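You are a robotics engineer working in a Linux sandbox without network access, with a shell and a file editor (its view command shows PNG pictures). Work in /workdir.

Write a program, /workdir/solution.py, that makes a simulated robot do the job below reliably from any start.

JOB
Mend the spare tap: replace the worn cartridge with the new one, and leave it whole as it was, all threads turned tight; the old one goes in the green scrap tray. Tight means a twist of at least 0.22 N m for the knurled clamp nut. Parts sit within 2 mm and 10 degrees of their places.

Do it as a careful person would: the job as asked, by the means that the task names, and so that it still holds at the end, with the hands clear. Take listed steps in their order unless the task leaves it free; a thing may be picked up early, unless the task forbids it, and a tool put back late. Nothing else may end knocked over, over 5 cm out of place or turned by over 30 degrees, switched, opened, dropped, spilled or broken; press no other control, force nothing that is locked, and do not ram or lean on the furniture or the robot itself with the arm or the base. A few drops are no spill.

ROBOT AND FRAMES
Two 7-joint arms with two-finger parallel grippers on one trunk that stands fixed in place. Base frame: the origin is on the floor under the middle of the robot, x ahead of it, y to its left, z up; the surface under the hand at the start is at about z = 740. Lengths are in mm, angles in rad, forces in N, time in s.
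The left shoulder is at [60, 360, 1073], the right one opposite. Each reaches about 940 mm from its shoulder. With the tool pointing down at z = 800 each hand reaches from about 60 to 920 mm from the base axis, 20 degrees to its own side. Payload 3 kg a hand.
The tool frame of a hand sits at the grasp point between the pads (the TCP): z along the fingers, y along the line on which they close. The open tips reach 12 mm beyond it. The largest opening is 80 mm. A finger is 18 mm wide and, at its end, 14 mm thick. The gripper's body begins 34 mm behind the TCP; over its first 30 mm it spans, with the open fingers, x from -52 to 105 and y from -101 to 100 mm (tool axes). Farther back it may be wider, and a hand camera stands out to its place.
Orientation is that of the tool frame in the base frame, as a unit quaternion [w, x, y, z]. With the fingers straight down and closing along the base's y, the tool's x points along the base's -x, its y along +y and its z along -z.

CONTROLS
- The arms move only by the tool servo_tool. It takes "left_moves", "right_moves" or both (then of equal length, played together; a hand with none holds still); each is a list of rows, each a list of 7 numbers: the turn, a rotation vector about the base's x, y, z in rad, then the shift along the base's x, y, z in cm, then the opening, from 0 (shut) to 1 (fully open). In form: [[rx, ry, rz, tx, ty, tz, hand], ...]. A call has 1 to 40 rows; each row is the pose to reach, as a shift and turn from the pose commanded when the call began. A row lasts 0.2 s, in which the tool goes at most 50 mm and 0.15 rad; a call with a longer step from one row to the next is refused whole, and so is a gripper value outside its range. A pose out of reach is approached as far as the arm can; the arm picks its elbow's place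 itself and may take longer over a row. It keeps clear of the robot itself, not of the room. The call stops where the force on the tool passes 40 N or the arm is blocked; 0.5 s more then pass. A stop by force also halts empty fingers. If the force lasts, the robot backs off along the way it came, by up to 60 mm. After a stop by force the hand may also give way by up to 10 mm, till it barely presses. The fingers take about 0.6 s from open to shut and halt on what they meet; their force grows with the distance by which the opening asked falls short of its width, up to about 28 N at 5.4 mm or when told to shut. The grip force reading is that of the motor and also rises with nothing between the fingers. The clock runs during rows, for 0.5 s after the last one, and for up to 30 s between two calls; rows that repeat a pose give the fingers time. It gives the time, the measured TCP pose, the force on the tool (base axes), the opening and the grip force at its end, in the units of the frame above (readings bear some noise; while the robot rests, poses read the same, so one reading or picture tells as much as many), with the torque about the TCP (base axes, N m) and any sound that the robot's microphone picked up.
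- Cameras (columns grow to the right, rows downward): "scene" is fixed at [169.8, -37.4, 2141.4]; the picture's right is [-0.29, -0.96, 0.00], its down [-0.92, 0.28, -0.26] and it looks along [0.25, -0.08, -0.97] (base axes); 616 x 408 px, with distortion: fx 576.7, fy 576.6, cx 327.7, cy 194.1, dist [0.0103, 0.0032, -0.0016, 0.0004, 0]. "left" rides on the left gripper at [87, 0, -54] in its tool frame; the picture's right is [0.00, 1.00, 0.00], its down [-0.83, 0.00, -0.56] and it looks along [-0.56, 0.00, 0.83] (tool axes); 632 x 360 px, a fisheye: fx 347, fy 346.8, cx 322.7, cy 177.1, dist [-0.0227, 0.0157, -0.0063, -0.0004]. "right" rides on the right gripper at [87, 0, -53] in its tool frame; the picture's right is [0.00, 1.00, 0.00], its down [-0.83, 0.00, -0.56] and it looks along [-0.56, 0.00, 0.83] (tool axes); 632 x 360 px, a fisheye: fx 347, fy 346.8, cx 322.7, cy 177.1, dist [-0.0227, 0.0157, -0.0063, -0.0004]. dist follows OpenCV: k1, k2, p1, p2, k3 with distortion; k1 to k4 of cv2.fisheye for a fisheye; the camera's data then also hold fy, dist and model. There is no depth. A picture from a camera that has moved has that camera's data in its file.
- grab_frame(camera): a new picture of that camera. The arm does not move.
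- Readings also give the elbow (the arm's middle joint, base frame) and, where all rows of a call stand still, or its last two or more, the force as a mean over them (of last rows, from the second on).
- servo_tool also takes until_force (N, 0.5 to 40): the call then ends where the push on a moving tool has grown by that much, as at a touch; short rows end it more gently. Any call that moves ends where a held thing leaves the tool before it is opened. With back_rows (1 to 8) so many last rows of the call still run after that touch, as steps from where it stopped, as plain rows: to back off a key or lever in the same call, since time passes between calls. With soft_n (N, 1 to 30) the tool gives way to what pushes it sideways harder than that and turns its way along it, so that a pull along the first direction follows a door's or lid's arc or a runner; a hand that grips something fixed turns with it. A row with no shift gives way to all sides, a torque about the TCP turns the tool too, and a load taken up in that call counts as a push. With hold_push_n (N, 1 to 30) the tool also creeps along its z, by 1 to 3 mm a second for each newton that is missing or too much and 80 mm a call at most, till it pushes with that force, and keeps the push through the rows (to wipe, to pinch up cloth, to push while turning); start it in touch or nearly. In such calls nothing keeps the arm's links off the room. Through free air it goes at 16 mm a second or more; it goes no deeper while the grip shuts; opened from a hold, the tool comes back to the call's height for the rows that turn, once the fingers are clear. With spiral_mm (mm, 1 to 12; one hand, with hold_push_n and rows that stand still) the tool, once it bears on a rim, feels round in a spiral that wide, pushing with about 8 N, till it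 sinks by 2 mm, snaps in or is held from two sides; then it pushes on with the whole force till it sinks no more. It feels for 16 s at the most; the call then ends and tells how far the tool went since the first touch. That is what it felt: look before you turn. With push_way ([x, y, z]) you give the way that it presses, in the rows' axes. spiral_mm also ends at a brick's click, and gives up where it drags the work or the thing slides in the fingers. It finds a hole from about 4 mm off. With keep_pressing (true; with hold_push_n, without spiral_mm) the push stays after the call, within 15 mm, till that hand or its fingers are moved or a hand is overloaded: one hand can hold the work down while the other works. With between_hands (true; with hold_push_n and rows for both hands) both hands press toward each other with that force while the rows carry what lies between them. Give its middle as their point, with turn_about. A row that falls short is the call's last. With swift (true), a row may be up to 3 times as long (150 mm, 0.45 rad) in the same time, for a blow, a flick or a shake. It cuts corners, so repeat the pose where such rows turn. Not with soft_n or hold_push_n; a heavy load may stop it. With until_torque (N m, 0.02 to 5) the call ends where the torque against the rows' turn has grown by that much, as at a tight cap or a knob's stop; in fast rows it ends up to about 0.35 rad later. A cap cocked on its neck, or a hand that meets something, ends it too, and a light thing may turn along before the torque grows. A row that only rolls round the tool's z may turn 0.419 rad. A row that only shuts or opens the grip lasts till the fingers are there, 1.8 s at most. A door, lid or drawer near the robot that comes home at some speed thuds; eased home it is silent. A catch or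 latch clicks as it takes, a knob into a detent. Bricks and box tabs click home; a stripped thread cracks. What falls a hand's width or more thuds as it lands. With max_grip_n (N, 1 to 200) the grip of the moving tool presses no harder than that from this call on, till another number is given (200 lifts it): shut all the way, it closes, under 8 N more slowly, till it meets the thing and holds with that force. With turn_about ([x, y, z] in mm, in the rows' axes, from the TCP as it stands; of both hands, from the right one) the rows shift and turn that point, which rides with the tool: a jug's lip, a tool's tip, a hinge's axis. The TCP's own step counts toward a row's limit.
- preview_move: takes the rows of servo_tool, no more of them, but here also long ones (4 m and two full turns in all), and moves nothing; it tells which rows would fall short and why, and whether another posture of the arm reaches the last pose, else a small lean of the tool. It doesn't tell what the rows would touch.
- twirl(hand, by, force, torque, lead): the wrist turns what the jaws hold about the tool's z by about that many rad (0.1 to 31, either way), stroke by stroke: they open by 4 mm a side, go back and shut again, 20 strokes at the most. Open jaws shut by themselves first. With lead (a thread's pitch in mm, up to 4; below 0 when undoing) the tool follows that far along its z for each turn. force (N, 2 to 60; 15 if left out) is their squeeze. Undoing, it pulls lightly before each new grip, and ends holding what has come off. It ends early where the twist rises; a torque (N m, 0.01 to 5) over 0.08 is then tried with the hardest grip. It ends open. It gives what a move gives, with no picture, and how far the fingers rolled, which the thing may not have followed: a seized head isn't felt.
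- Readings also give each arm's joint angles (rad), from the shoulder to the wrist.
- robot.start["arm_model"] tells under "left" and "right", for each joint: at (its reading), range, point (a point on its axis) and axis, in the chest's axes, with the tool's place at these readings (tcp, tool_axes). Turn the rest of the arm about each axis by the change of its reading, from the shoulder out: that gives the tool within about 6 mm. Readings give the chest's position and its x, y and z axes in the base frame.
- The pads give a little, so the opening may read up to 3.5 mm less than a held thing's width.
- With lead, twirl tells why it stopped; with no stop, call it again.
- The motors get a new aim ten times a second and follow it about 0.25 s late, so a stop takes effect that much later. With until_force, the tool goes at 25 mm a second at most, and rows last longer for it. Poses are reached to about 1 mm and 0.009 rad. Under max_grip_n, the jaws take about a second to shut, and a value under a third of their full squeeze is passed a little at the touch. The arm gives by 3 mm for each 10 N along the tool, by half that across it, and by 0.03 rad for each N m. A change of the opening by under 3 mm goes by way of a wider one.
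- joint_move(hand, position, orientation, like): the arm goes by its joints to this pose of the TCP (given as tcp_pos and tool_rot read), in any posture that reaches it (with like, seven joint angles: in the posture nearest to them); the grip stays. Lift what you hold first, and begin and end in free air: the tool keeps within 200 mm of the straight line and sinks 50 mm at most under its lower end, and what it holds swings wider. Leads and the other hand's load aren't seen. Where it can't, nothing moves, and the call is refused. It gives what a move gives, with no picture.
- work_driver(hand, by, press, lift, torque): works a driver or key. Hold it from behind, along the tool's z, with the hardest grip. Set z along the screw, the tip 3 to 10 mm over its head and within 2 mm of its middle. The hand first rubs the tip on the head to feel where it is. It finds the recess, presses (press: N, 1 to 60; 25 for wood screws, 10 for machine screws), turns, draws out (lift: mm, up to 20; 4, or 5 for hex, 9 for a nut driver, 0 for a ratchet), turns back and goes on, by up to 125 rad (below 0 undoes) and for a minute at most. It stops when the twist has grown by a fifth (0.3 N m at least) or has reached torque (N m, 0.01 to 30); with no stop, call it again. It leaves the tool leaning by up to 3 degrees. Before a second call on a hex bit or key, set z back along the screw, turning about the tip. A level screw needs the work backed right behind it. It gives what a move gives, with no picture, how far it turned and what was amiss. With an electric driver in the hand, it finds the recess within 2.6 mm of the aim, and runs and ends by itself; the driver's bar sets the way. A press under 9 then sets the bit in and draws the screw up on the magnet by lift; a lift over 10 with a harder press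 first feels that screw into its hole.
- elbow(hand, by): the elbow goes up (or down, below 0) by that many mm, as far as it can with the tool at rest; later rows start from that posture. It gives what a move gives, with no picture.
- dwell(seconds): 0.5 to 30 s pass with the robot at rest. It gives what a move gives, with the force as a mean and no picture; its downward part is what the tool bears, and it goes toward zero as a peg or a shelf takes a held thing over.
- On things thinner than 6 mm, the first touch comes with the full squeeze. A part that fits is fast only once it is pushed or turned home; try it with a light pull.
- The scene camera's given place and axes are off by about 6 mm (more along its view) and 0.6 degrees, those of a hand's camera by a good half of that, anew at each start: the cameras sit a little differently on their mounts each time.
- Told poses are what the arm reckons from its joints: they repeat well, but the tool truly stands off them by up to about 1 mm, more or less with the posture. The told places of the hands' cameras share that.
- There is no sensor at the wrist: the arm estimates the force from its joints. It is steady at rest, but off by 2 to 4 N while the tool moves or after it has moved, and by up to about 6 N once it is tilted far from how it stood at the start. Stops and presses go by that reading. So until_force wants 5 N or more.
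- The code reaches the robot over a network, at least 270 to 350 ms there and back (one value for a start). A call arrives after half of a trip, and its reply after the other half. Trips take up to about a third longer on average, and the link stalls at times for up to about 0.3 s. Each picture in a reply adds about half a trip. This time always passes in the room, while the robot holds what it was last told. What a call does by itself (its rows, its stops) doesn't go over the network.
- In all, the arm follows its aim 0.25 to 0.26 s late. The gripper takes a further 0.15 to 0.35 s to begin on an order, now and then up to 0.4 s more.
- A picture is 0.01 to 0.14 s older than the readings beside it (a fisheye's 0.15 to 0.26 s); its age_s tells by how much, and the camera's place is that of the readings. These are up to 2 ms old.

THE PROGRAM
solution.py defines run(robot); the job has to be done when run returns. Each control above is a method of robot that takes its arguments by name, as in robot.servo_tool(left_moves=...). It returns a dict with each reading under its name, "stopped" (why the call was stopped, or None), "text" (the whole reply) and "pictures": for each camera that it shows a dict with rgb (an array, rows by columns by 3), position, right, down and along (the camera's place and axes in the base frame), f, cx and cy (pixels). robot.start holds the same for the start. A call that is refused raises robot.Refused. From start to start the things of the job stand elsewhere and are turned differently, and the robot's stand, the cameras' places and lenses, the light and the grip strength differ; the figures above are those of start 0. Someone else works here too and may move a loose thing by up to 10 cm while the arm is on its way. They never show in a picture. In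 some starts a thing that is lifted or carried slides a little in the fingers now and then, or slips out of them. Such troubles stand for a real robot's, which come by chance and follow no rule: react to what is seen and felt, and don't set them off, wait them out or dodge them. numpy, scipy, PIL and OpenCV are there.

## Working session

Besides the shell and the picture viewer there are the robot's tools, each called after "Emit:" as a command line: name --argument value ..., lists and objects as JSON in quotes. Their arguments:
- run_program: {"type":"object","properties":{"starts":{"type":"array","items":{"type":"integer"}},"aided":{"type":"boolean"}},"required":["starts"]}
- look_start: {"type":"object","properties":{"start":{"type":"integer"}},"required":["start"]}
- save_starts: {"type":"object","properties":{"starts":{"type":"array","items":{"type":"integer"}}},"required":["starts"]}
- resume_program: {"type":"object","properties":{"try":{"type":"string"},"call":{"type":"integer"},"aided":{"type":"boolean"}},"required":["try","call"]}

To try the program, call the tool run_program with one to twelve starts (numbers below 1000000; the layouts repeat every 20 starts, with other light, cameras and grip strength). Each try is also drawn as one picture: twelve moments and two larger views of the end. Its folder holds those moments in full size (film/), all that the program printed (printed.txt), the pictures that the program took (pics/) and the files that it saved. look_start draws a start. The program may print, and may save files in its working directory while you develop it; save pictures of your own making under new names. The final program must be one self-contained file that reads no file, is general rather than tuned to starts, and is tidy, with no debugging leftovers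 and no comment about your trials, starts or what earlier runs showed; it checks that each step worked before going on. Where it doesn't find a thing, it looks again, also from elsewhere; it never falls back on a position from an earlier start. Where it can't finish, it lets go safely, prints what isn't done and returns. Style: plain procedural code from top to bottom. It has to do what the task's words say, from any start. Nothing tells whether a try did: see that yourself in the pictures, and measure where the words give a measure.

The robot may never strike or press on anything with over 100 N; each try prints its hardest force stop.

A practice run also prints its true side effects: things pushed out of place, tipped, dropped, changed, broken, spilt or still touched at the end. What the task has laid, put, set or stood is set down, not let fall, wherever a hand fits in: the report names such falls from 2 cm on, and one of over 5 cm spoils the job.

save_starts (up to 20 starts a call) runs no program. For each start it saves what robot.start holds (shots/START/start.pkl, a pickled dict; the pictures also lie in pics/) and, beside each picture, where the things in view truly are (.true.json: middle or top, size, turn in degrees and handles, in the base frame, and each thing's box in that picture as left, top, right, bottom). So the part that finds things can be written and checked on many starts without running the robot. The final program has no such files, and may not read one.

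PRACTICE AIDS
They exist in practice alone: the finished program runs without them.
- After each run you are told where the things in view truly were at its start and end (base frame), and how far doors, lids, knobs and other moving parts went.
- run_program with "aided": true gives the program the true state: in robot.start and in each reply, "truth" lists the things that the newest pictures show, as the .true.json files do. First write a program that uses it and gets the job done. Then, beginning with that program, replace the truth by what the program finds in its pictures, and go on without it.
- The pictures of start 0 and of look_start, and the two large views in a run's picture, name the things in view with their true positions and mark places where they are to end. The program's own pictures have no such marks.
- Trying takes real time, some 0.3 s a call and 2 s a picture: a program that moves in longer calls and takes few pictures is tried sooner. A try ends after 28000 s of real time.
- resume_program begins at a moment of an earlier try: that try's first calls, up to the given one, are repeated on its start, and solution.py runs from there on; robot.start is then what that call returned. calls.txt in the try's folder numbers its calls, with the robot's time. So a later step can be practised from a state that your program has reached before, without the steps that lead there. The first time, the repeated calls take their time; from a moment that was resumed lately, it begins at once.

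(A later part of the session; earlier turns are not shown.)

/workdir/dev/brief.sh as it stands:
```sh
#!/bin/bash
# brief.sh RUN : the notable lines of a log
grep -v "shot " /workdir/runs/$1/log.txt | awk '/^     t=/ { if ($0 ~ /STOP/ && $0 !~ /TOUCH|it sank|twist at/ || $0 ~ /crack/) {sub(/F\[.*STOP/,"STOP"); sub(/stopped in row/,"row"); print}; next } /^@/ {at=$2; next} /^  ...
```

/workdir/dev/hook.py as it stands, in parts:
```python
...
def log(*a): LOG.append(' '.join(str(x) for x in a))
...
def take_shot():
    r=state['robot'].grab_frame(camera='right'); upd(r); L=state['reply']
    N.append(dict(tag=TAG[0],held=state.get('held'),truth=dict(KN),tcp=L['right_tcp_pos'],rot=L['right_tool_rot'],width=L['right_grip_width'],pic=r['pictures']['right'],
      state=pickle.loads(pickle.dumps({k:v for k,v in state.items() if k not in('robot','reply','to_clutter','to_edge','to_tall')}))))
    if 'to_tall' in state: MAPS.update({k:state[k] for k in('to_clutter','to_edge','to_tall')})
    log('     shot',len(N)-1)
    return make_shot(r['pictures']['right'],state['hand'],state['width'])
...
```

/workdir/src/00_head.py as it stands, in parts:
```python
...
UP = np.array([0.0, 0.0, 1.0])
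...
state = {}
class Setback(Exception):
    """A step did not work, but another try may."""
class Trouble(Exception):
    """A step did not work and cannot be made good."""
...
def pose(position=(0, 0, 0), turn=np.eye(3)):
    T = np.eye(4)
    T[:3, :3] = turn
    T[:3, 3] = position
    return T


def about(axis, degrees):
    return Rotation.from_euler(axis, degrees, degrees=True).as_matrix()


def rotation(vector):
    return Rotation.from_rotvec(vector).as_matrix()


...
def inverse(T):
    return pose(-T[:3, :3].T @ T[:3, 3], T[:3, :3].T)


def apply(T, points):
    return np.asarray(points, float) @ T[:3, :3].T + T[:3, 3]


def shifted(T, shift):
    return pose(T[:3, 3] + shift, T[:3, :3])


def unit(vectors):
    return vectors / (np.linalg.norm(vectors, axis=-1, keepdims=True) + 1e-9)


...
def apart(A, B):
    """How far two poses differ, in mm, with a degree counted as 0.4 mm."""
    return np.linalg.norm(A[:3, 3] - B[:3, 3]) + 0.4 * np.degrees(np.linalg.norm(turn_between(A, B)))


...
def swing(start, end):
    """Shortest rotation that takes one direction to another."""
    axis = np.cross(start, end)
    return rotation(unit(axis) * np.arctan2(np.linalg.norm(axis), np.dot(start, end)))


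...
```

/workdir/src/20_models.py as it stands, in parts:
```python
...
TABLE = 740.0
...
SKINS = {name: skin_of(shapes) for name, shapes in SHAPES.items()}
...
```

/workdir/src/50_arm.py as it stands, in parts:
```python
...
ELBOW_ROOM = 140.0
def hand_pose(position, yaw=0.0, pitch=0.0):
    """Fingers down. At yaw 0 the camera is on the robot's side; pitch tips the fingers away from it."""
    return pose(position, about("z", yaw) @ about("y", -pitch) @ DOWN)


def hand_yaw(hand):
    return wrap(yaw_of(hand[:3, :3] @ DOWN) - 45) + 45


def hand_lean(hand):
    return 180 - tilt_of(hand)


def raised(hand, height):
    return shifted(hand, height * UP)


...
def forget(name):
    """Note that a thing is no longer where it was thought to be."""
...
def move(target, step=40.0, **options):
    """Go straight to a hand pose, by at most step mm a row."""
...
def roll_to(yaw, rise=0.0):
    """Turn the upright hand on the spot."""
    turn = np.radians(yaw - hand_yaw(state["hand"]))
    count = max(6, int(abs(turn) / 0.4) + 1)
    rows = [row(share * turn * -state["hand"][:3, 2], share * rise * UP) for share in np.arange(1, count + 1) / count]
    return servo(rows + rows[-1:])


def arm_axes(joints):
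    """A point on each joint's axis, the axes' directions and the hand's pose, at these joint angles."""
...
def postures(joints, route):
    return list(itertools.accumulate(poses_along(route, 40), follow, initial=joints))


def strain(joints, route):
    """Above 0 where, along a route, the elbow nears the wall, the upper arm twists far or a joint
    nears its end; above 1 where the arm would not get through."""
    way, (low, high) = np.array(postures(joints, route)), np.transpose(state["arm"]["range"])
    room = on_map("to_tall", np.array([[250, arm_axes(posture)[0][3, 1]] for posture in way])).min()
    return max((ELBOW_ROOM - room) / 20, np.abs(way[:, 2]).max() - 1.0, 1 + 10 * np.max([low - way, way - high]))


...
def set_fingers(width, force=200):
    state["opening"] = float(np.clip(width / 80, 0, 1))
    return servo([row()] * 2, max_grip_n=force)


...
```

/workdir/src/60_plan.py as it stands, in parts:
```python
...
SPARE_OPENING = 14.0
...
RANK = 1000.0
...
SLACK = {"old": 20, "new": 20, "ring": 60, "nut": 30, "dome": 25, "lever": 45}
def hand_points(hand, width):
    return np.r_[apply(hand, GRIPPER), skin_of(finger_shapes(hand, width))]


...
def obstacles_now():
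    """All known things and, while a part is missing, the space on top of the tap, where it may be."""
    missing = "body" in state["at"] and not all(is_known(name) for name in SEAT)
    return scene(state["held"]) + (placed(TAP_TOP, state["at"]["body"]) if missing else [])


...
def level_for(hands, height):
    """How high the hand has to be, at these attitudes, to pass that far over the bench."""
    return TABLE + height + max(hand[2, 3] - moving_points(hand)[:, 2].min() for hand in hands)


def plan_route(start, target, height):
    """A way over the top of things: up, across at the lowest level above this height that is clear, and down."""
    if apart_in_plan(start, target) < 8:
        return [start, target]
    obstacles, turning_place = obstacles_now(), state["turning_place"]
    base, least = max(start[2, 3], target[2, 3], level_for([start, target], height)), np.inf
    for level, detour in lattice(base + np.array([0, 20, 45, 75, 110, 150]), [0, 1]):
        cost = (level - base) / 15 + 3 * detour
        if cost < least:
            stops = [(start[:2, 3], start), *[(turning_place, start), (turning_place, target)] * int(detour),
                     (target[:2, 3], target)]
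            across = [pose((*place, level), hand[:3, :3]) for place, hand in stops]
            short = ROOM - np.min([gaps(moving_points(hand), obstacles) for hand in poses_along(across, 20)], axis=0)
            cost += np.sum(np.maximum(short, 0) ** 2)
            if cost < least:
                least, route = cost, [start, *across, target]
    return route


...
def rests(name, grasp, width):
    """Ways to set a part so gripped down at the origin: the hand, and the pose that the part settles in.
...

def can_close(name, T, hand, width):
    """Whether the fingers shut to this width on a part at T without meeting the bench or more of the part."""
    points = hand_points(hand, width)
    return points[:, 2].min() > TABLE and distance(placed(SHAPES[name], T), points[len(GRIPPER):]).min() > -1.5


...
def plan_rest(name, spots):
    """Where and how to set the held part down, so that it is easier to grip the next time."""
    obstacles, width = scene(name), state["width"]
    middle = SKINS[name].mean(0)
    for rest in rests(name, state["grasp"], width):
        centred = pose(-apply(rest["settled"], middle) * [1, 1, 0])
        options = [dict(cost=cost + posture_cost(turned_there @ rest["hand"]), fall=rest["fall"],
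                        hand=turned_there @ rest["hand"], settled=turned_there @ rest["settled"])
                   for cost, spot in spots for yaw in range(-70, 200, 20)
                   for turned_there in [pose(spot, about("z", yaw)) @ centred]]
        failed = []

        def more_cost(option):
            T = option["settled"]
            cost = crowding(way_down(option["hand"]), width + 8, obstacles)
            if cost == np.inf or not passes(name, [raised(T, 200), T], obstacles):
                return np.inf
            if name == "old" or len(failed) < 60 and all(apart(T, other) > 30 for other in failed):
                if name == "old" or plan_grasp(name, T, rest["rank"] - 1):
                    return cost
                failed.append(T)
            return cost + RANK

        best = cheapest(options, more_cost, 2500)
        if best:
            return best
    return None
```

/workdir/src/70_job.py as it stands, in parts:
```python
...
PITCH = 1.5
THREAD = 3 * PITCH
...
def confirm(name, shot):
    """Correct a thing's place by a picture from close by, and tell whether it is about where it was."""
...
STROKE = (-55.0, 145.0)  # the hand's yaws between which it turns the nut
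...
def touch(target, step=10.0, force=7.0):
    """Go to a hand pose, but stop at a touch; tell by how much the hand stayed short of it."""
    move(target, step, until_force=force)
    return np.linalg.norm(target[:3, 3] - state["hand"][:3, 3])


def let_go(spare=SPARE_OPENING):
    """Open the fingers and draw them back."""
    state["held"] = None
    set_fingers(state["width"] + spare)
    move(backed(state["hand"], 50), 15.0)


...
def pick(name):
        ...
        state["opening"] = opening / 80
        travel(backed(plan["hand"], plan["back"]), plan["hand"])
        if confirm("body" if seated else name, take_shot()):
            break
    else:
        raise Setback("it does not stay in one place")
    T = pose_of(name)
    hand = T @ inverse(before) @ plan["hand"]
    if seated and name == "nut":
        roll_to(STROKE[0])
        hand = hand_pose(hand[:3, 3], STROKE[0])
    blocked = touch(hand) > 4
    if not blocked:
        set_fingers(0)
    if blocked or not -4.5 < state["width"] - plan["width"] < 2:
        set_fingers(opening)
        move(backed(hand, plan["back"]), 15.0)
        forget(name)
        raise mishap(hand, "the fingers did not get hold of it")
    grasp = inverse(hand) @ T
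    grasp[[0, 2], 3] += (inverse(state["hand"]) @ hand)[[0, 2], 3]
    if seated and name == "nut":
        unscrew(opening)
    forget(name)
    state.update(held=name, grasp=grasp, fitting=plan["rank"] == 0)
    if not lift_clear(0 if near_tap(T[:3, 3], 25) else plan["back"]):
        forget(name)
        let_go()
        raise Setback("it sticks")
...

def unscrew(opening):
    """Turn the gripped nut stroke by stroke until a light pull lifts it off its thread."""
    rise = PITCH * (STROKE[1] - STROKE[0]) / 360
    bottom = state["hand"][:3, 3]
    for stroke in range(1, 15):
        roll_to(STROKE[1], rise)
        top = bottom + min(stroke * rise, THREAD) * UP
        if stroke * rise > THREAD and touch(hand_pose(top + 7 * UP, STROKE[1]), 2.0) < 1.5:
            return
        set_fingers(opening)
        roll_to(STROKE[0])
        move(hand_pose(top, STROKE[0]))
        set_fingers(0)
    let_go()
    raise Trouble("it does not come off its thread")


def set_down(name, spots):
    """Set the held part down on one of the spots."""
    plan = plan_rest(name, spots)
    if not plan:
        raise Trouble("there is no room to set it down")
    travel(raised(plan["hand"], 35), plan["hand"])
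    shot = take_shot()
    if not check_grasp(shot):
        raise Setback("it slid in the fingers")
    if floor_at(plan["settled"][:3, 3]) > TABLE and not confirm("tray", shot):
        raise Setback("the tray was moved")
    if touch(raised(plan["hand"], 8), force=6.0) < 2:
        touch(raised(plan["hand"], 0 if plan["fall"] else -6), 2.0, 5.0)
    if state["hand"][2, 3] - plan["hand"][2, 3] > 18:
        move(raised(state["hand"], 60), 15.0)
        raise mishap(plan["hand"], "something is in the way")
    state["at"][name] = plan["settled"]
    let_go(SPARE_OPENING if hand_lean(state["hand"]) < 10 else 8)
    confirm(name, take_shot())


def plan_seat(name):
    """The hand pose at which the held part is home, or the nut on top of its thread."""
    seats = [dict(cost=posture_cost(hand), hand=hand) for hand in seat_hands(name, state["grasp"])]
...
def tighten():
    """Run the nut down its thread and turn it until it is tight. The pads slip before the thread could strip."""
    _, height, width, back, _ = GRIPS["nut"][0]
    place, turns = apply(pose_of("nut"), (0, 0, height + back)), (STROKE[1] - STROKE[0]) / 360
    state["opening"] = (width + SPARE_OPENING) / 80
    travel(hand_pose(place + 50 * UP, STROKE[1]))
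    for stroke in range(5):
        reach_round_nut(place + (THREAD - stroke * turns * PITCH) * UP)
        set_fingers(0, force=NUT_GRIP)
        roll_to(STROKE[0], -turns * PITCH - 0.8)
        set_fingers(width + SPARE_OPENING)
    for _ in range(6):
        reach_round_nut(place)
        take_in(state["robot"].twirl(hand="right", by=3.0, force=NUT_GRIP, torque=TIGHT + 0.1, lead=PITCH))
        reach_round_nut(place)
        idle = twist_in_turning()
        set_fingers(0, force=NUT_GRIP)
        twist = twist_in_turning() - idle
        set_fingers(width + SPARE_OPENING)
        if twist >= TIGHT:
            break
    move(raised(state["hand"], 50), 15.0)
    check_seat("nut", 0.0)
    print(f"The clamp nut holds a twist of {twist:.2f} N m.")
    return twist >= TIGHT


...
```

```bash
cd /workdir; grep -n "" runs/031_start36/log.txt | awk -F: '$1>95 && $1<215' | cut -c1-230 | sed 's/q\[[^]]*\]//; s/ F\[[^]]*\]//' | grep -v search | head -110
```

```text
96:     shot 18
102:     t=182 [ 628.2   76.9 1100.9] y30 t0 Tz0.08 w79.6 g0  el=-263  
103:     t=184 [627.8  77.2 868.5] y30 t0 Tz0.14 w79.6 g0  el=-265  
104:     shot 19
105:     t=186 [628.   77.4 901.1] y30 t0 Tz0.10 w79.6 g0  el=-269  
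106:     t=189 [661.9  43.  902.6] y105 t0 Tz-0.02 w79.6 g0  el=-300  
107:     shot 20
110:   examine lever 0.16 q=0.16 c=[642.2 112.1 750.5] yaw 76.6 tilt 2.5  TRUE lever(c=[434.0, -315.0, 769.0] yaw 66 tilt 127) 15.4s
111:     t=207 [661.8  42.7 972.1] y105 t0 Tz0.00 w79.6 g0  el=-304  
112:# swivel_to 
113:     t=208 [662.   42.6 971.7] y105 t0 Tz-0.07 w79.6 g0  el=-279  
114:# swivel_to 
115:     t=210 [662.1  42.9 971.4] y105 t0 Tz-0.10 w79.6 g0  el=-238  
116:     t=212 [ 661.4   42.5 1100.9] y105 t0 Tz0.14 w79.6 g0  el=-239  
117:     t=215 [ 400.9 -226.8 1099. ] y20 t15 Tz0.10 w79.6 g0  el=-361  
118:     shot 21
124:# pick lever
125:   plan_grasp lever None 0.0s
126:   plan_grasp lever cost 2005.8 hand [ 415.  -312.6  763.7] y-6 lean 23 fall 0.0 0.9s
127:     t=227 [ 400.8 -226.9 1099. ] y20 t15 Tz0.14 w29.2 g0  el=-362  
128:# swivel_to 
129:     t=228 [ 400.8 -227.2 1099. ] y20 t15 Tz0.08 w29.2 g0  el=-390  
130:     t=231 [ 400.7 -301.3 1098.9] y-5 t23 Tz0.01 w29.2 g0  el=-398  
131:     t=234 [ 401.5 -302.3  804.9] y-6 t23 Tz0.14 w29.2 g0  el=-375  
132:     shot 22
133:   confirm lever True q=0.40 c=[ 433.4 -309.9  769.3] yaw -46.3 tilt 102.8  TRUE lever(c=[434.0, -315.0, 769.0] yaw 66 tilt 127) 
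134:     t=237 [ 414.1 -313.2  764.1] y-3 t23 Tz0.20 w29.2 g0  el=-413  
135:     t=239 [ 414.2 -313.3  764.1] y-3 t23 Tz0.16 w15.4 g34  el=-413  
136:     t=242 [ 400.1 -303.5  805.8] y-3 t23 Tz-0.05 w15.4 g34  el=-379  
137:     shot 23
138:   check_grasp lever True q=0.45 c=[ 420.  -300.3  810.3] yaw -45.1 tilt 102.6 | grasp [-51.7  -8.4  -9.3] yaw 162.8 tilt 88.6 was [-51.1  -8.4 -11.1] yaw 160.5 tilt 88.5 TRUE lever(c=[420.0, -305.0, 810.0] yaw 67 tilt 128) 
139:# set_down lever
140:   plan_rest lever cost 52.8 hand [ 476.6 -526.2  760.4] y50 lean 1 fall 0.0 1.5s
141:     t=248 [ 399.4 -303.3  875.4] y-3 t23 Tz-0.08 w15.3 g34  el=-321  
142:     t=251 [ 477.2 -526.8  875.3] y50 t2 Tz0.05 w15.3 g34  el=-394  
143:     t=253 [ 476.  -525.5  795.4] y50 t2 Tz0.14 w15.3 g34  el=-404  
144:     shot 24
145:   check_grasp lever True q=0.46 c=[ 487.  -506.5  793. ] yaw 31.5 tilt 89.9 | grasp [-53.4  -8.4  -8.2] yaw 162.9 tilt 88.5 was [-51.1  -8.4 -11.1] yaw 160.5 tilt 88.5 TRUE lever(c=[491.0, -510.0, 793.0] yaw 131 tilt 151) 
146:     t=256 [ 477.1 -526.3  768.1] y50 t1 Tz0.16 w15.3 g34  el=-412  
147:     t=258 [ 476.6 -526.6  758.5] y50 t1 Tz0.13 w15.3 g34  el=-415 STOP stopped in row 7: TOUCH 
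148:     t=259 [ 476.7 -526.6  758.6] y50 t1 Tz0.14 w29.2 g0  el=-415  
149:     t=261 [ 478.1 -527.   809.5] y50 t2 Tz-0.06 w29.2 g0  el=-404  
150:     shot 25
151:     t=264 [ 477.4 -526.8  975.1] y50 t2 Tz0.06 w80.0 g0  el=-384  
152:     t=266 [ 460.4 -226.8  974.6] y50 t2 Tz0.04 w80.0 g0  el=-346  
153:     t=270 [ 461.2 -228.6  974.5] y-45 t0 Tz0.19 w80.0 g0  el=-331  
154:     t=273 [ 460.  -506.6  975.7] y-45 t0 Tz-0.01 w80.0 g0  el=-366  
155:     t=274 [ 460.7 -506.3  864.9] y-45 t0 Tz0.21 w80.0 g0  el=-393  
156:     shot 26
157:     t=277 [ 460.8 -505.8  974.4] y-45 t0 Tz0.01 w80.0 g0  el=-367  
158:     t=279 [ 460.4 -227.3  975.5] y-45 t0 Tz0.15 w80.0 g0  el=-332  
159:     t=283 [ 461.4 -227.7  974.9] y45 t0 Tz0.08 w80.0 g0  el=-347  
160:     t=286 [ 459.6 -542.5  975.3] y45 t0 Tz0.08 w80.0 g0  el=-387  
161:     t=287 [ 460.8 -541.5  864.7] y45 t0 Tz0.19 w80.0 g0  el=-396  
162:     shot 27
164:   examine lever 0.66 q=0.66 c=[ 494.  -515.5  747.9] yaw 173.0 tilt 172.0  TRUE lever(c=[494.0, -515.0, 749.0] yaw 135 tilt 173) 3.3s
165:   confirm lever False q=0.35 c=[ 493.6 -515.8  751.6] yaw 45.3 tilt 3.2  TRUE lever(c=[494.0, -515.0, 749.0] yaw 135 tilt 173) 3.3s
166:@ 102 take_off lever
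167:# pick lever
168:   plan_grasp lever None 0.0s
169:   plan_grasp lever cost 3001.7 hand [ 490.4 -518.8  758.9] y45 lean 0 fall 0.0 0.4s
170:     t=292 [ 460.6 -541.7  940.2] y45 t0 Tz0.12 w27.8 g0  el=-389  
171:     t=295 [ 461.  -226.5  939.3] y45 t0 Tz0.03 w27.8 g0  el=-344  
172:     t=297 [ 490.4 -519.6  939.6] y45 t0 Tz0.15 w27.8 g0  el=-386  
173:     t=299 [ 490.4 -518.5  803.8] y45 t0 Tz0.11 w27.8 g0  el=-397  
174:     shot 28
175:   confirm lever True q=0.65 c=[ 494.1 -515.8  747.9] yaw 173.0 tilt 172.0  TRUE lever(c=[494.0, -515.0, 749.0] yaw 135 tilt 173) 
176:     t=303 [ 490.6 -519.   758.7] y46 t0 Tz0.19 w27.8 g0  el=-408  
177:     t=305 [ 490.4 -518.9  758.4] y45 t0 Tz0.22 w13.2 g35  el=-408  
178:     t=308 [ 490.5 -519.1  804.4] y45 t0 Tz0.03 w13.2 g34  el=-399  
179:     shot 29
180:   check_grasp lever True q=0.50 c=[ 494.2 -515.5  793.8] yaw 175.6 tilt 172.1 | grasp [-36.9   0.5  -5.5] yaw -179.6 tilt 8.1 was [-36.6   0.5  -5.5] yaw -179.8 tilt 8.0 TRUE lever(c=[494.0, -515.0, 794.0] yaw 135 tilt 173) 
181:# set_down lever
182:   plan_rest lever cost 53.6 hand [ 486.4 -513.5  762.9] y50 lean 8 fall 0.0 0.8s
183:     t=312 [ 490.2 -518.9  853.2] y45 t0 Tz0.03 w13.2 g34  el=-393  
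184:     t=313 [ 486.6 -514.1  853.6] y50 t8 Tz0.00 w13.2 g34  el=-388  
185:     t=315 [ 486.5 -513.4  796.8] y50 t8 Tz0.12 w13.2 g34  el=-393  
186:     shot 30
187:   check_grasp lever True q=0.48 c=[ 488.5 -510.1  785.9] yaw -7.7 tilt 179.7 | grasp [-36.9   0.5  -5.7] yaw -179.6 tilt 8.0 was [-36.6   0.5  -5.5] yaw -179.8 tilt 8.0 TRUE lever(c=[488.0, -509.0, 787.0] yaw 140 tilt 178) 
188:     t=318 [ 485.9 -513.   771.3] y50 t8 Tz0.22 w13.2 g34  el=-396  
189:     t=320 [ 486.7 -513.9  758.5] y50 t8 Tz0.30 w13.2 g33  el=-398  
190:     t=322 [ 486.9 -514.   756.5] y50 t8 Tz0.19 w27.1 g0  el=-398  
191:     t=324 [ 492.7 -510.9  806.3] y50 t8 Tz0.02 w27.1 g0  el=-391  
192:     shot 31
193:   confirm lever True q=0.34 c=[ 488.5 -511.   751.8] yaw -128.2 tilt 180.0  TRUE lever(c=[489.0, -510.0, 749.0] yaw 140 tilt 173) 
194:@ 123 take_off lever
195:# pick lever
196:   plan_grasp lever None 0.0s
197:   plan_grasp lever cost 2024.0 hand [ 482.4 -515.4  762.7] y54 lean 25 fall 0.9 0.5s
198:     t=327 [ 493.4 -511.   851.2] y50 t8 Tz-0.04 w27.1 g0  el=-389  
199:     t=329 [ 463.8 -520.4  851. ] y53 t25 Tz0.04 w27.1 g0  el=-400  
200:     t=331 [ 464.4 -519.8  803.2] y53 t25 Tz0.07 w27.1 g0  el=-428  
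201:     shot 32
202:     t=335 [ 463.8 -520.3  988.1] y54 t25 Tz-0.01 w80.0 g0  el=-331  
203:# swivel_to 
204:     t=336 [ 463.8 -520.2  987.9] y54 t25 Tz0.04 w80.0 g0  el=-353  
205:# swivel_to 
206:     t=338 [ 463.7 -520.   987.7] y54 t25 Tz0.06 w80.0 g0  el=-396  
207:     t=340 [ 460.2 -227.2  988.1] y53 t24 Tz-0.05 w80.0 g0  el=-339  
208:     t=345 [ 461.5 -227.6  987.5] y-45 t0 Tz0.09 w80.0 g0  el=-292  
209:     t=347 [ 459.1 -508.2  987.5] y-45 t0 Tz0.10 w80.0 g0  el=-335  
210:     t=349 [ 458.9 -507.   865. ] y-45 t0 Tz0.16 w80.0 g0  el=-400  
211:     shot 33
212:     t=351 [ 459.3 -507.2  975.4] y-45 t0 Tz0.15 w80.0 g0  el=-338  
213:     t=354 [ 460.5 -227.4  975.1] y-45 t0 Tz0.00 w80.0 g0  el=-292  
214:     t=357 [ 460.8 -226.9  974.7] y45 t0 Tz0.03 w80.0 g0  el=-321  
```

```bash
cd /workdir; grep -n -B7 "did not get through" runs/031_start39/log.txt | grep -v "search\|shot\|locate" | cut -c1-220 | sed 's/ F\[[^]]*\]//' | head -48; grep -n -B6 "did not get through" runs/031_start35/log.txt | grep -v "search\|shot\|locate" | cut -c1-220 | sed 's/ F\[[^]]*\]//' | head -16
```

```text
66-     t=97 [ 489.6 -236.9 1100. ] y0 t15 Tz0.00 w80.0 g0 q[-1.  -0.4  1.1  2.1  0.4  1.5 -0.1] el=-243  
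67-# swivel_to 
68-     t=98 [ 489.5 -237.4 1099.8] y0 t15 Tz0.13 w80.0 g0 q[-1.2 -0.7  1.2  2.1  0.6  1.6 -0.3] el=-165  
69-# swivel_to 
70-     t=100 [ 489.3 -237.3 1099.6] y0 t15 Tz0.07 w80.0 g0 q[-1.5 -1.2  1.2  2.1  0.9  1.9 -0.5] el=-77  
71-     t=103 [ 646.5  122.6 1100.1] y26 t2 Tz0.13 w80.0 g0 q[-2.2 -1.2  1.7  0.4  1.3  1.9  0.1] el=-173  
72-     t=108 [ 490.2 -236.9 1100. ] y0 t15 Tz0.06 w80.0 g0 q[-1.4 -1.   1.2  2.1  0.8  1.8 -0.5] el=-92  
73:  !! examine lever the arm did not get through
--
125-     t=201 [ 491.    13.2 1099.4] y0 t15 Tz0.09 w80.0 g0 q[0.  0.2 0.7 1.7 0.  1.4 0.7] el=-303  
126-# swivel_to 
127-     t=202 [ 491.4   13.  1099.2] y0 t15 Tz0.06 w80.0 g0 q[0.3 0.2 0.4 1.7 0.1 1.4 0.7] el=-292  
128-     t=205 [ 568.   210.  1099.3] y26 t2 Tz0.09 w80.0 g0 q[ 0.7  1.   0.4  0.5 -0.3  1.7  0.4] el=-132  
129-     t=208 [ 491.2   12.5 1098.7] y0 t15 Tz0.03 w80.0 g0 q[0.3 0.2 0.4 1.7 0.1 1.4 0.7] el=-290  
130:  !! examine lever the arm did not get through
--
191-   examine lever 0.24 q=0.24 c=[683.5 169.  795.2] yaw -144.7 tilt 131.8  TRUE lever(c=[418.0, 64.0, 12.0] yaw -30 tilt 0) 11.4s
192-     t=330 [670.  152.5 996. ] y120 t0 Tz0.14 w80.0 g0 q[ 0.6  1.2  0.4  0.4 -0.3  1.6 -1.3] el=-154  
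193-# swivel_to 
194-     t=331 [670.  152.5 996. ] y120 t0 Tz0.12 w80.0 g0 q[ 0.6  1.2  0.4  0.4 -0.3  1.6 -1.3] el=-154  
195-     t=332 [ 667.8  151.6 1007.5] y120 t0 Tz0.05 w80.0 g0 q[ 0.6  1.1  0.3  0.5 -0.3  1.5 -1.3] el=-156  
196-     t=334 [670.1 151.5 995.6] y120 t0 Tz0.16 w80.0 g0 q[ 0.6  1.1  0.3  0.5 -0.3  1.5 -1.3] el=-159  
--
251-# swivel_to 
252-     t=445 [538.2 171.1 997.1] y45 t0 Tz0.05 w80.0 g0 q[ 1.   0.6 -0.2  1.4  0.1  1.1 -0. ] el=-163  
253-# swivel_to 
254-     t=447 [537.8 171.1 996.9] y45 t0 Tz-0.01 w80.0 g0 q[ 1.3  0.7 -0.7  1.4  0.4  1.2 -0.2] el=-127  
255-     t=448 [ 539.8  170.3 1017.5] y45 t0 Tz-0.06 w80.0 g0 q[ 1.3  0.7 -0.7  1.4  0.4  1.2 -0.2] el=-133  
256-     t=451 [ 606.1  214.3 1016.6] y118 t0 Tz0.04 w80.0 g0 q[ 0.9  1.1 -0.3  0.5  0.3  1.6 -1.3] el=-127  
257-     t=454 [ 539.5  171.1 1017.4] y45 t0 Tz0.03 w80.0 g0 q[ 1.3  0.7 -0.7  1.4  0.5  1.2 -0.2] el=-129  
258:  !! examine lever the arm did not get through
--
316-     t=566 [540.7 170.6 997.2] y45 t0 Tz0.06 w80.0 g0 q[ 0.7  0.6  0.2  1.4 -0.1  1.1  0.1] el=-192  
318-     t=570 [540.6 170.6 997.3] y45 t0 Tz0.04 w80.0 g0 q[ 0.7  0.6  0.2  1.4 -0.1  1.1  0.1] el=-192  
319-# swivel_to 
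320-     t=572 [540.2 170.5 997. ] y45 t0 Tz0.02 w80.0 g0 q[ 0.5  0.6  0.4  1.4 -0.3  1.1  0.2] el=-208  
321-     t=574 [549.8 267.6 996.7] y-19 t0 Tz0.07 w80.0 g0 q[ 0.9  1.2  0.2  0.4 -0.2  1.6  1.3] el=-106  
322-     t=577 [540.2 170.5 998.1] y45 t1 Tz0.07 w80.0 g0 q[ 0.6  0.6  0.3  1.4 -0.2  1.1  0.1] el=-200  
323:  !! examine lever the arm did not get through
--
379-     t=688 [668.2 152.2 996.4] y120 t0 Tz0.05 w80.0 g0 q[ 0.7  1.1  0.1  0.6 -0.1  1.5 -1.4] el=-156  
383-   examine lever 0.23 q=0.23 c=[691.9 181.7 780.5] yaw -129.5 tilt 129.0  TRUE lever(c=[418.0, 64.0, 12.0] yaw -30 tilt 0) 11.2s
384-     t=700 [ 667.1  151.4 1006.1] y120 t0 Tz0.08 w80.0 g0 q[ 0.7  1.1  0.1  0.5 -0.1  1.6 -1.4] el=-153  
385-     t=701 [668.  152.  997.7] y120 t0 Tz0.16 w80.0 g0 q[ 0.7  1.1  0.   0.6 -0.   1.5 -1.4] el=-155  
--
444-   examine lever 0.25 q=0.25 c=[688.8 185.4 785.4] yaw 79.4 tilt 88.3  TRUE lever(c=[418.0, 64.0, 12.0] yaw -30 tilt 0) 10.7s
445-     t=824 [669.  151.8 997. ] y120 t0 Tz-0.02 w80.0 g0 q[ 0.6  1.1  0.2  0.5 -0.2  1.6 -1.4] el=-154  
446-     t=825 [ 667.1  150.5 1006.5] y120 t0 Tz0.00 w80.0 g0 q[ 0.6  1.1  0.2  0.5 -0.2  1.6 -1.4] el=-155  
232-     t=358 [ 540.9 -237.7 1100.1] y0 t15 Tz0.04 w79.9 g0 q[-0.4 -0.   0.6  2.   0.1  1.4  0.2] el=-339  
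233-# swivel_to 
234-     t=360 [ 540.8 -237.7 1100.5] y0 t15 Tz0.02 w79.9 g0 q[-0.4 -0.   0.6  2.   0.1  1.4  0.2] el=-338  
235-     t=363 [ 736.7   -0.3 1098.9] y28 t1 Tz-0.05 w79.9 g0 q[ 0.3  1.   0.5  0.4 -0.4  1.7  0.1] el=-216  
236-     t=367 [ 540.6 -238.2 1100.1] y1 t15 Tz0.11 w79.9 g0 q[-0.4 -0.   0.6  2.   0.1  1.4  0.2] el=-339  
237:  !! examine nut the arm did not get through
--
265-# swivel_to 
266-     t=402 [ 540.2 -237.4 1100.1] y0 t15 Tz-0.12 w79.9 g0 q[-0.5 -0.   0.7  2.   0.1  1.4  0.2] el=-337  
267-# swivel_to 
268-     t=405 [ 540.4 -237.7 1100.7] y0 t15 Tz0.04 w79.9 g0 q[-0.2 -0.   0.4  2.   0.1  1.4  0.2] el=-341  
269-     t=408 [ 714.1   30.2 1098.6] y-13 t2 Tz0.04 w79.9 g0 q[ 0.4  1.   0.3  0.5 -0.3  1.7  0.8] el=-207  
270-     t=412 [ 540.2 -238.1 1100. ] y-0 t16 Tz-0.07 w79.9 g0 q[-0.1 -0.   0.3  2.   0.1  1.4  0.2] el=-340  
271:  !! examine nut the arm did not get through
```

```bash
cd /workdir; cp -r src dev/src_v4; python3 - <<'E'
exec(open('dev/t.py').read())
print(np.array(state['arm']['range']))
import re,glob
mn=[]
for f in glob.glob('runs/0[23]*/log.txt'):
    q=[float(m.split()[3]) for m in re.findall(r' q\[([^\]]*)\]',open(f).read()) if len(m.split())==7]
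    if q: mn.append((min(q),f[5:-8]))
print(sorted(mn)[:25])
for h in [hand_pose((646.5,122.6,1100),26,0),hand_pose((568,210,1099),26),hand_pose((668,151.6,1007.5),120),hand_pose((549.8,267.6,996.7),-19),hand_pose((736.7,0,1099),28),hand_pose((780,30,1099),28)]:
    home=np.array(state['arm']['at']); j=postures(home,[arm_axes(home)[2],h])[-1]
    print(j, apart(arm_axes(j)[2],h), strain(j,[h,h]))
E
```

```text
[[-2.86  2.86]
 [-1.73  1.73]
 [-2.86  2.86]
 [ 0.1   3.04]
 [-2.86  2.86]
 [-0.58  3.12]
 [-3.65  2.08]]
[(0.4, '023_start7'), (0.4, '025_start7'), (0.4, '026_start8'), (0.4, '027_start10'), (0.4, '031_start35'), (0.4, '031_start39'), (1.0, '029_start10'), (1.0, '029_start9'), (1.1, '022_start3'), (1.1, '029_start14'), (1.1, '031_start36'), (1.3, '028_start4'), (1.3, '030_start15'), (1.4, '022_start1'), (1.4, '030_start19'), (1.5, '028_start12'), (1.5, '028_start6'), (1.6, '028_start11'), (1.6, '029_start13'), (1.6, '030_start17'), (1.6, '030_start18'), (1.6, '030_start31'), (1.6, '031_start32'), (1.6, '031_start38'), (1.8, '021_start1')]
[ 0.54  0.83  0.32  0.77 -0.24  1.57  0.31] 0.01330617501117215 -0.679957874360711
[ 0.68  0.88  0.39  0.69 -0.3   1.6   0.47] 0.04412264048256364 -0.6117913529424297
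[ 0.62  1.14  0.3   0.44 -0.27  1.58 -1.35] 1.47574713253389 -0.6986502482988184
[ 0.81  1.14  0.35  0.48 -0.32  1.55  1.3 ] 1.000187569425346 -0.6495776920016668
[ 0.41  0.91  0.22  0.62 -0.17  1.63  0.04] 0.18389906229065628 -0.7815194321655422
[ -8.53 -10.89  -0.84  16.1   -8.3   -9.1    1.9 ] 1002.0040476501051 1001.4697209337523
```

```bash
cd /workdir; python3 - <<'E'
import re
def sub(f,a,b):
    s=open(f).read(); assert s.count(a)==1,(f,a,s.count(a)); open(f,'w').write(s.replace(a,b))
sub('src/50_arm.py','''    """Above 0 where, along a route, the elbow nears the wall, the upper arm twists far or a joint
    nears its end; above 1 where the arm would not get through."""''','''    """Above 0 where, along a route, the elbow nears the wall, the arm is stretched, the upper arm twists
    far or a joint nears its end; above 1 where the arm would not get through."""''')
sub('src/50_arm.py','''    return max((ELBOW_ROOM - room) / 20, np.abs(way[:, 2]).max() - 1.0, 1 + 10 * np.max([low - way, way - high]))''',
'''    return max((ELBOW_ROOM - room) / 20, (0.8 - way[:, 3].min()) / 0.2, np.abs(way[:, 2]).max() - 1.0,
               1 + 10 * np.max([low - way, way - high]))''')
sub('src/60_plan.py','''    obstacles, turning_place = obstacles_now(), state["turning_place"]
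    base, least = max(start[2, 3], target[2, 3], level_for([start, target], height)), np.inf
''','''    obstacles, turning_place, least = obstacles_now(), state["turning_place"], np.inf
    base = max(min(start[2, 3], TABLE + 240), target[2, 3], level_for([start, target], height))
''')
sub('src/60_plan.py','''            stops = [(start[:2, 3], start), *[(turning_place, start), (turning_place, target)] * int(detour),
                     (target[:2, 3], target)]
            across = [pose((*place, level), hand[:3, :3]) for place, hand in stops]
''','''            stops = [(turning_place, start), (turning_place, target)] * int(detour) + [(target[:2, 3], target)]
            across = [raised(start, max(0.0, level - start[2, 3]))]
            across += [pose((*place, level), hand[:3, :3]) for place, hand in stops]
''')
sub('src/70_job.py','''def unscrew(opening):
    """Turn the gripped nut stroke by stroke until a light pull lifts it off its thread."""
    rise = PITCH * (STROKE[1] - STROKE[0]) / 360
    bottom = state["hand"][:3, 3]
    for stroke in range(1, 15):
        roll_to(STROKE[1], rise)
        top = bottom + min(stroke * rise, THREAD) * UP
        if stroke * rise > THREAD and touch(hand_pose(top + 7 * UP, STROKE[1]), 2.0) < 1.5:
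            return
        set_fingers(opening)
        roll_to(STROKE[0])
        move(hand_pose(top, STROKE[0]))
        set_fingers(0)
    let_go()
    raise Trouble("it does not come off its thread")
''','''def turn_nut(yaw, rise):
    """Turn the gripped nut by one stroke. If that meets with force, the tap may have shifted."""
    if roll_to(yaw, rise):
        let_go()
        forget("body")
        raise Setback("it jams")


def unscrew(opening):
    """Turn the gripped nut stroke by stroke until a light pull lifts it off its thread."""
    rise = PITCH * (STROKE[1] - STROKE[0]) / 360
    bottom = state["hand"][:3, 3]
    for stroke in range(14):
        top = bottom + min(stroke * rise, THREAD) * UP
        if touch(hand_pose(top + 7 * UP, hand_yaw(state["hand"])), 2.0) < 1.5:
            return
        set_fingers(opening)
        roll_to(STROKE[0])
        move(hand_pose(top, STROKE[0]))
        set_fingers(0)
        turn_nut(STROKE[1], rise)
    let_go()
    raise Trouble("it does not come off its thread")
''')
sub('src/70_job.py','''    if seated and name == "nut":
        roll_to(STROKE[0])
        hand = hand_pose(hand[:3, 3], STROKE[0])
''','')
sub('src/70_job.py','''        roll_to(STROKE[0], -turns * PITCH - 0.8)
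''','''        turn_nut(STROKE[0], -turns * PITCH - 0.8)
''')
E
grep -n "def rests" -A24 src/60_plan.py | head -3
```

```text
165:def rests(name, grasp, width):
166-    """Ways to set a part so gripped down at the origin: the hand, and the pose that the part settles in.
167-    Standing it up ranks before laying it on its side, and that before leaving it upside down."""
```

```bash
cd /workdir; python3 - <<'E'
def sub(f,a,b):
    s=open(f).read(); assert s.count(a)==1,(f,a,s.count(a)); open(f,'w').write(s.replace(a,b))
s=open('src/60_plan.py').read()
i=s.index('def rests('); j=s.index('def can_close')
s=s[:i]+'''def rests(name, grasp, width):
    """Ways to set a part so gripped down at the origin: the hand, and the pose that the part settles in.
    Standing it up ranks before laying it on its side, and that before leaving it upside down."""
    hand = hand_pose((0, 0, 0))
    axis = (hand @ grasp)[:3, 2]
    crown = (hand @ grasp)[:3, :3] @ about("y", -7 if name == "lever" else 0)[:, 2]
    level = unit(axis * [1, 1, 0] + [1e-4, 0, 0])
    options = []
    for rank, way, goal, slack in ((1, axis, UP, SLACK[name]), (1 if name == "old" else 2, axis, level, 10),
                                   (3, crown, -UP, 10)):
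        angle = np.degrees(np.arccos(np.clip(way @ goal, -1, 1)))
        settled = pose(turn=swing(way, goal)) @ hand @ grasp
        if name == "lever" and rank == 2:  # it rolls on its hub until the handle lies level
            handle, flat = -settled[:3, 0], np.cross(level, UP)
            if handle[2] < -0.25:
                continue
            settled = pose(turn=swing(handle, np.copysign(1, flat @ handle) * flat)) @ settled
        settled = raised(settled, -apply(settled, SKINS[name])[:, 2].min())
        for short in np.arange(0, min(slack, angle) + 1, 5):
            if angle - short < 56:
                tipped = pose(turn=rotation(unit(np.cross(way, goal)) * np.radians(angle - short))) @ hand
                touch = -apply(tipped @ grasp, SKINS[name])[:, 2].min()
                fall = max(0.0, 0.5 - hand_points(tipped, width + 8)[:, 2].min() - touch)
                if fall < 10:
                    options.append(dict(cost=rank * RANK + short + 3 * fall + hand_lean(tipped) / 8, rank=rank,
                                        hand=raised(tipped, touch + fall), fall=fall, settled=settled))
    return sorted(options, key=lambda option: option["cost"])


'''+s[j:]
open('src/60_plan.py','w').write(s)
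sub('src/60_plan.py','''fall=rest["fall"],
                        hand=turned''','''fall=rest["fall"], rank=rest["rank"],
                        hand=turned''')
sub('src/70_job.py','''    let_go(SPARE_OPENING if hand_lean(state["hand"]) < 10 else 8)
    confirm(name, take_shot())
''','''    let_go(SPARE_OPENING if hand_lean(state["hand"]) < 10 else 8)
    if plan["rank"] == 1:
        confirm(name, take_shot())
    else:
        forget(name)
''')
sub('src/70_job.py','''    grasp = inverse(hand) @ T
    grasp[[0, 2], 3]''','''    if plan["rank"]:  # should it lie like this again, another grip gets its turn
        state["mishaps"].append(hand)
    grasp = inverse(hand) @ T
    grasp[[0, 2], 3]''')
E
cat dev/mc.py; echo "RESUME=('031_start36',102,2)" > dev/c7.py; dev/build.sh dev/hook.py dev/c7.py; grep -n "^@" runs/031_start36/log.txt | head -5; sed -n 100,104p runs/031_start36/calls.txt | cut -c1-100
```

```text
# Monte Carlo of recovery plans: mc.py SEED N
exec(open('/workdir/dev/t.py').read())
import copy,collections
from scipy.optimize import least_squares
AM=pickle.load(open('/workdir/shots/0/start.pkl','rb'))['arm_model']['right']; NPRE=[0]
def fk(q):
    T=np.eye(4)
    for a,p,x in zip(q-np.array(AM['at']),np.array(AM['point']),np.array(AM['axis'])):
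        R=rotation(x*a); T=T@pose(p-R@p,R)
    return pose((0,0,1073))@T@pose(AM['tcp'],np.array(AM['tool_axes']).T)
def ik(h):
    lo,hi=np.array(AM['range']).T; lo=lo.copy(); hi=hi.copy(); lo[2],hi[2]=-.6,.6
    q0=np.array([.3,.2,0,2.4,0,.5,np.clip(.4-np.radians(hand_yaw(h)),-3.5,2)])
    def f(q): T=fk(q); return np.r_[(T[:3,3]-h[:3,3])/100,turn_between(h,T),.001*q[2]]
    r=least_squares(f,q0,bounds=(lo,hi),max_nfev=40); return r.x,np.abs(r.fun[:6]).max()

W={**pickle.load(open('/workdir/dev/w0.pkl','rb')),**pickle.load(open('/workdir/dev/w1.pkl','rb'))}
rng=np.random.default_rng(int(sys.argv[1]))
def land(k,a,b):
    for _ in range(200):
        if k=='lever': att=rng.choice([0,90,-90,130,-130,180],p=[.3,.2,.2,.1,.1,.1]); R=about('xz',(att,rng.uniform(0,360)))
        else:
            att=rng.choice([0,90,180],p={'old':[.2,.8,0],'new':[.2,.8,0],'ring':[.95,.05,0],'nut':[.4,.2,.4],'dome':[.45,.15,.4]}[k]); R=about('zyz',(rng.uniform(0,360),att,rng.uniform(0,360)))
        u=np.clip(rng.uniform(-.2,1.2),0,1); p=a+u*(b-a)+np.r_[rng.normal(0,45,2),0]
        T=pose(p-R@SKINS[k].mean(0),R); sk=apply(T,SKINS[k]); T[2,3]+=floor_at(p)-sk[:,2].min()
        others=scene(k)
        gap=lambda T:distance(others,apply(T,SKINS[k])[apply(T,SKINS[k])[:,2]>floor_at(p)+2]).min()
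        if gap(T)<0 or on_map('to_tall',sk).min()<0: continue
        if att==90 and k!='lever' and rng.random()<.6:
            d=np.cross(R[:,2],UP)*rng.choice([-1,1]); L=rng.exponential(80)
            for _ in range(int(L/2)):
                T2=shifted(T,2*d); sk=apply(T2,SKINS[k])
                if gap(T2)<0 or on_map('to_tall',sk).min()<0 or floor_at(sk.mean(0))!=floor_at(p): break
                T=T2
        return att,T
def setup():
    r=list(W)[rng.integers(len(W))]; k,a,b,st=W[r]['cases'][rng.integers(10)]
    state.update(copy.deepcopy(st)); state.update(W[r]['maps']); state.update(held=None,mishaps=[],last_seen={})
    state['turning_place']=state['at']['body'][:2,3]+(-50,60)
    state['front']=0
    att,T=land(k,a,b); state['at'][k]=T
    return r,k,att,T
def hold(k,g):
    T=pose_of(k); forget(k); state.update(held=k,grasp=inverse(g['hand'])@T,width=g['width'],hand=g['hand'],fitting=g['rank']==0)
def recover(k):
    out=[]
    for i in range(6):
        T=pose_of(k); g=plan_grasp(k,T,0) or plan_grasp(k,T,3)
        if not g:
            nb=[o for o in state['at'] if o in SEAT and o!=k]
            o=[o for o in nb if np.linalg.norm((pose_of(o)-T)[:2,3])<180 and plan_grasp(k,T,3,o)]
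            if o: out.append('room-'+o[0]); del state['at'][o[0]]; continue
            n=plan_nudge(k)
            if not n: return out+['NOGRASP']
            state['at'][k]=n['end']; out.append('nudge(%d,l%d,c%d)'%(n['key'][1],hand_lean(n['hand']),n['cost'])); continue
        if g['rank']==0 and k!='old': return out+['ok']
        hold(k,g)
        p=k=='old' and plan_rest(k,tray_spots())
        if p: return out+['tray%d'%hand_lean(p['hand']),'ok']
        p=plan_rest(k,free_spots(k))
        if not p: return out+['NOREST']
        state['held']=None; state['at'][k]=p['settled']; out.append('r%d(%d>%d,f%d)'%(g['rank'],hand_lean(g['hand']),hand_lean(p['hand']),p['fall']))
    return out+['LOOP']
if __name__=='__main__':
    C=collections.Counter(); bad=[]
    for i in range(int(sys.argv[2])):
        r,k,att,T=setup(); st=copy.deepcopy({x:state[x] for x in('at','stack')}); t=time.time()
        o=recover(k); C[o[-1]]+=1
        loc=apply(inverse(st['at']['body']),middle_of(k,T))
        print(i,r[9:],k,att,loc.round().astype(int),' '.join(o),'%.0fs'%(time.time()-t),NPRE[0],flush=True); NPRE[0]=0
        if o[-1]!='ok': bad.append((r,k,att,st,o))
    print(C); pickle.dump(bad,open('/workdir/dev/bad%s.pkl'%sys.argv[1],'wb'))
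1871 solution.py
3:@ 1 survey_bench body
20:@ 13 take_off lever
36:@ 21 take_off lever
166:@ 102 take_off lever
194:@ 123 take_off lever
100 285.5 s servo_tool
101 287.2 s servo_tool
102 287.6 s grab_frame
103 292.4 s servo_tool
104 295.0 s servo_tool
```

Emit:
resume_program --try "031_start36" --call 102 --aided true

```text
start 36: the program ran to its end; ended at 1017 s after 344 calls; force stops 0; side effects: none; picture: runs/032_start36/film.png
truly, at the start (base frame, mm): new cartridge middle [634.0, -100.0, 779.0], turned 77.0 degrees; spare tap lever middle [476.0, -287.0, 902.0], turned -90.0 degrees; brass dome middle [510.0, -287.0, 869.0], turned -90.0 degrees; green scrap tray top [465.0, -122.0, 744.0], turned -90.0 degrees; blue jet middle [475.0, 58.0, 757.0], turned -90.0 degrees; blue jet middle [435.0, 58.0, 757.0], turned -90.0 degrees; white jet middle [475.0, 103.0, 757.0], turned -90.0 degrees; white jet middle [435.0, 103.0, 757.0], turned -90.0 degrees; knurled hub nut middle [565.0, 28.0, 749.0], turned -90.0 degrees; jet holder middle [455.0, 103.0, 747.0], turned -90.0 degrees; white jet middle [475.0, 148.0, 757.0], turned -90.0 degrees; white jet middle [435.0, 148.0, 757.0], turned -90.0 degrees; salt strainer middle [565.0, 98.0, 756.0], turned -90.0 degrees; green scrap tray middle [465.0, -122.0, 754.0], turned -90.0 degrees; salt cap middle [655.0, 78.0, 756.0], turned -90.0 degrees; pump impeller middle [565.0, 178.0, 754.0], turned -90.0 degrees
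truly, at the end (base frame, mm): new cartridge middle [634.0, -100.0, 779.0], turned 77.0 degrees; spare tap lever middle [509.0, -445.0, 751.0], turned -119.0 degrees; brass dome middle [510.0, -287.0, 869.0], turned -90.0 degrees; worn cartridge middle [510.0, -287.0, 868.0], turned -90.0 degrees; green scrap tray top [465.0, -122.0, 744.0], turned -90.0 degrees; spare tap body middle [510.0, -325.0, 808.0], turned -90.0 degrees; tap leaflet middle [739.0, -357.0, 888.0], turned -103.0 degrees; green scrap tray middle [465.0, -122.0, 754.0], turned -90.0 degrees
lever: the arm did not get through
lever: the arm did not get through
lever: there was no room to grip it
lever: there was no room to grip it
udge(name)
    ~~~~~^^^^^^
  File "solution.py", line 1806, in f
    try: r=fn(*a,**k); DEPTH[0]-=fn.__name__ in('plan_rest','plan_nudge')
           ~~^^^^^^^^
  File "solution.py", line 1419, in nudge
    raise Trouble("there is no room to grip it")
<run_path>.Trouble: there is no room to grip it
```

```bash
cd /workdir; dev/brief.sh 032_start36 200 | head -70
```

```text
 plan_grasp lever None 0s
 plan_grasp lever cost 3001.1 hand [ 490.4 -518.8 758.9] y45 lean 0 fall 0 0.3s
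 examine lever 0.63 q=0.63 c=[ 491.4 -503.2 748. ] yaw 70.1 tilt 172.8 TRUE lever(c=[491, -502, 749] yaw 20 tilt 173) 3.9s
 plan_grasp lever None 0s
 plan_grasp lever cost 3006.8 hand [ 503.2 -533.8 763.5] y-56 lean 4 fall 0 0.4s
 examine lever 0.63 q=0.63 c=[ 455.9 -488.7 748. ] yaw -66 tilt 173.1 TRUE lever(c=[455, -488, 749] yaw -114 tilt 173) 3.6s
 plan_grasp lever None 0s
 plan_grasp lever cost 3003.7 hand [ 425.6 -476. 763.3] y-9 lean 4 fall 0 0.5s
 examine lever 0.62 q=0.62 c=[ 453.3 -483.7 748.5] yaw 83.7 tilt 172.9 TRUE lever(c=[452, -483, 749] yaw -15 tilt 173) 2.2s
 plan_grasp lever None 0s
 plan_grasp lever cost 3004.1 hand [ 444.9 -515.5 764.2] y90 lean 1 fall 0 0.4s
 examine lever 0.61 q=0.61 c=[ 509.5 -482.4 748. ] yaw 132.7 tilt 173.2 TRUE lever(c=[509, -482, 749] yaw 26 tilt 173) 3.3s
 plan_grasp lever None 0s
 plan_grasp lever cost 3006.7 hand [ 523.7 -512.1 763.5] y130 lean 1 fall 0 0.4s
 examine lever 0.60 q=0.60 c=[ 458. -447.8 747.7] yaw -86.3 tilt 172.3 TRUE lever(c=[457, -448, 749] yaw -115 tilt 173) 2.1s
 plan_grasp lever None 0s
 plan_grasp lever cost 3012.9 hand [ 424.9 -433.5 762.5] y154 lean 20 fall 0 0.6s
 examine lever 0.51 q=0.51 c=[ 508.5 -485.1 747.7] yaw 129.7 tilt 173.2 TRUE lever(c=[508, -485, 749] yaw 80 tilt 173) 11.9s
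 plan_grasp lever None 0s
 plan_grasp lever cost 3004.3 hand [ 541. -490.8 758. ] y-25 lean 1 fall 0 0.5s
 examine lever 0.65 q=0.65 c=[ 468.3 -524.2 747.7] yaw 104.8 tilt 172.8 TRUE lever(c=[468, -524, 749] yaw 55 tilt 173) 4.9s
 plan_grasp lever None 0s
 plan_grasp lever cost 2027.5 hand [ 459.9 -518.1 756.5] y145 lean 44 fall 1.2 0.5s
 t=762 [ 447.4 -472. 998.4] y61 t41 STOP row 17: the arm was blocked 
 !! set_down lever the arm did not get through (@270)
 t=797 [ 447.6 -471.3 998.4] y60 t41 STOP row 17: the arm was blocked (hand on something outside) 
 !! set_down lever the arm did not get through (@324)
 examine lever 0.52 q=0.52 c=[ 508.9 -456.1 748.9] yaw -118 tilt 91.7 TRUE lever(c=[508, -456, 751] yaw -133 tilt 89) 14s
 plan_grasp lever None 0s
 plan_grasp lever None 0.2s
 examine lever 0.52 q=0.52 c=[ 503.1 -448.6 749.6] yaw -109.6 tilt 87.9 TRUE lever(c=[503, -448, 751] yaw -124 tilt 89) 13.6s
 !! pick lever there was no room to grip it (@400)
 plan_grasp lever None 0s
 plan_grasp lever None 0.2s
 examine lever 0.52 q=0.52 c=[ 510. -445.1 749.9] yaw -105.5 tilt 89.1 TRUE lever(c=[509, -445, 751] yaw -119 tilt 89) 13.5s
 !! pick lever there was no room to grip it (@428)
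 plan_grasp lever None 0s
 plan_grasp lever None 0.2s
 plan_nudge lever None 22.7s
 !! nudge lever there is no room to grip it (@446)
 !! pick lever there is no room to grip it (@446)
Traceback (most recent call last):
 File "solution.py", line 1866, in run
 for step,name,words in STEPS[i:RESUME[2] if len(RESUME)>2 else None]: persist(step,name)
 ~~~~~~~^^^^^^^^^^^
 File "solution.py", line 1836, in persist
 return _persist(one,name)
 File "solution.py", line 1700, in persist
 if step(name):
 ~~~~^^^^^^
 File "solution.py", line 1835, in one
 return step(name)
 File "solution.py", line 1656, in take_off
 pick(name)
 ~~~~^^^^^^
 File "solution.py", line 1806, in f
 try: r=fn(*a,**k); DEPTH[0]-=fn.__name__ in('plan_rest','plan_nudge')
 ~~^^^^^^^^
 File "solution.py", line 1460, in pick
 make_room(name)
 ~~~~~~~~~^^^^^^
 File "solution.py", line 1445, in make_room
 nudge(name)
 ~~~~~^^^^^^
 File "solution.py", line 1806, in f
 try: r=fn(*a,**k); DEPTH[0]-=fn.__name__ in('plan_rest','plan_nudge')
 ~~^^^^^^^^
 File "solution.py", line 1419, in nudge
 raise Trouble("there is no room to grip it")
<run_path>.Trouble: there is no room to grip it
```

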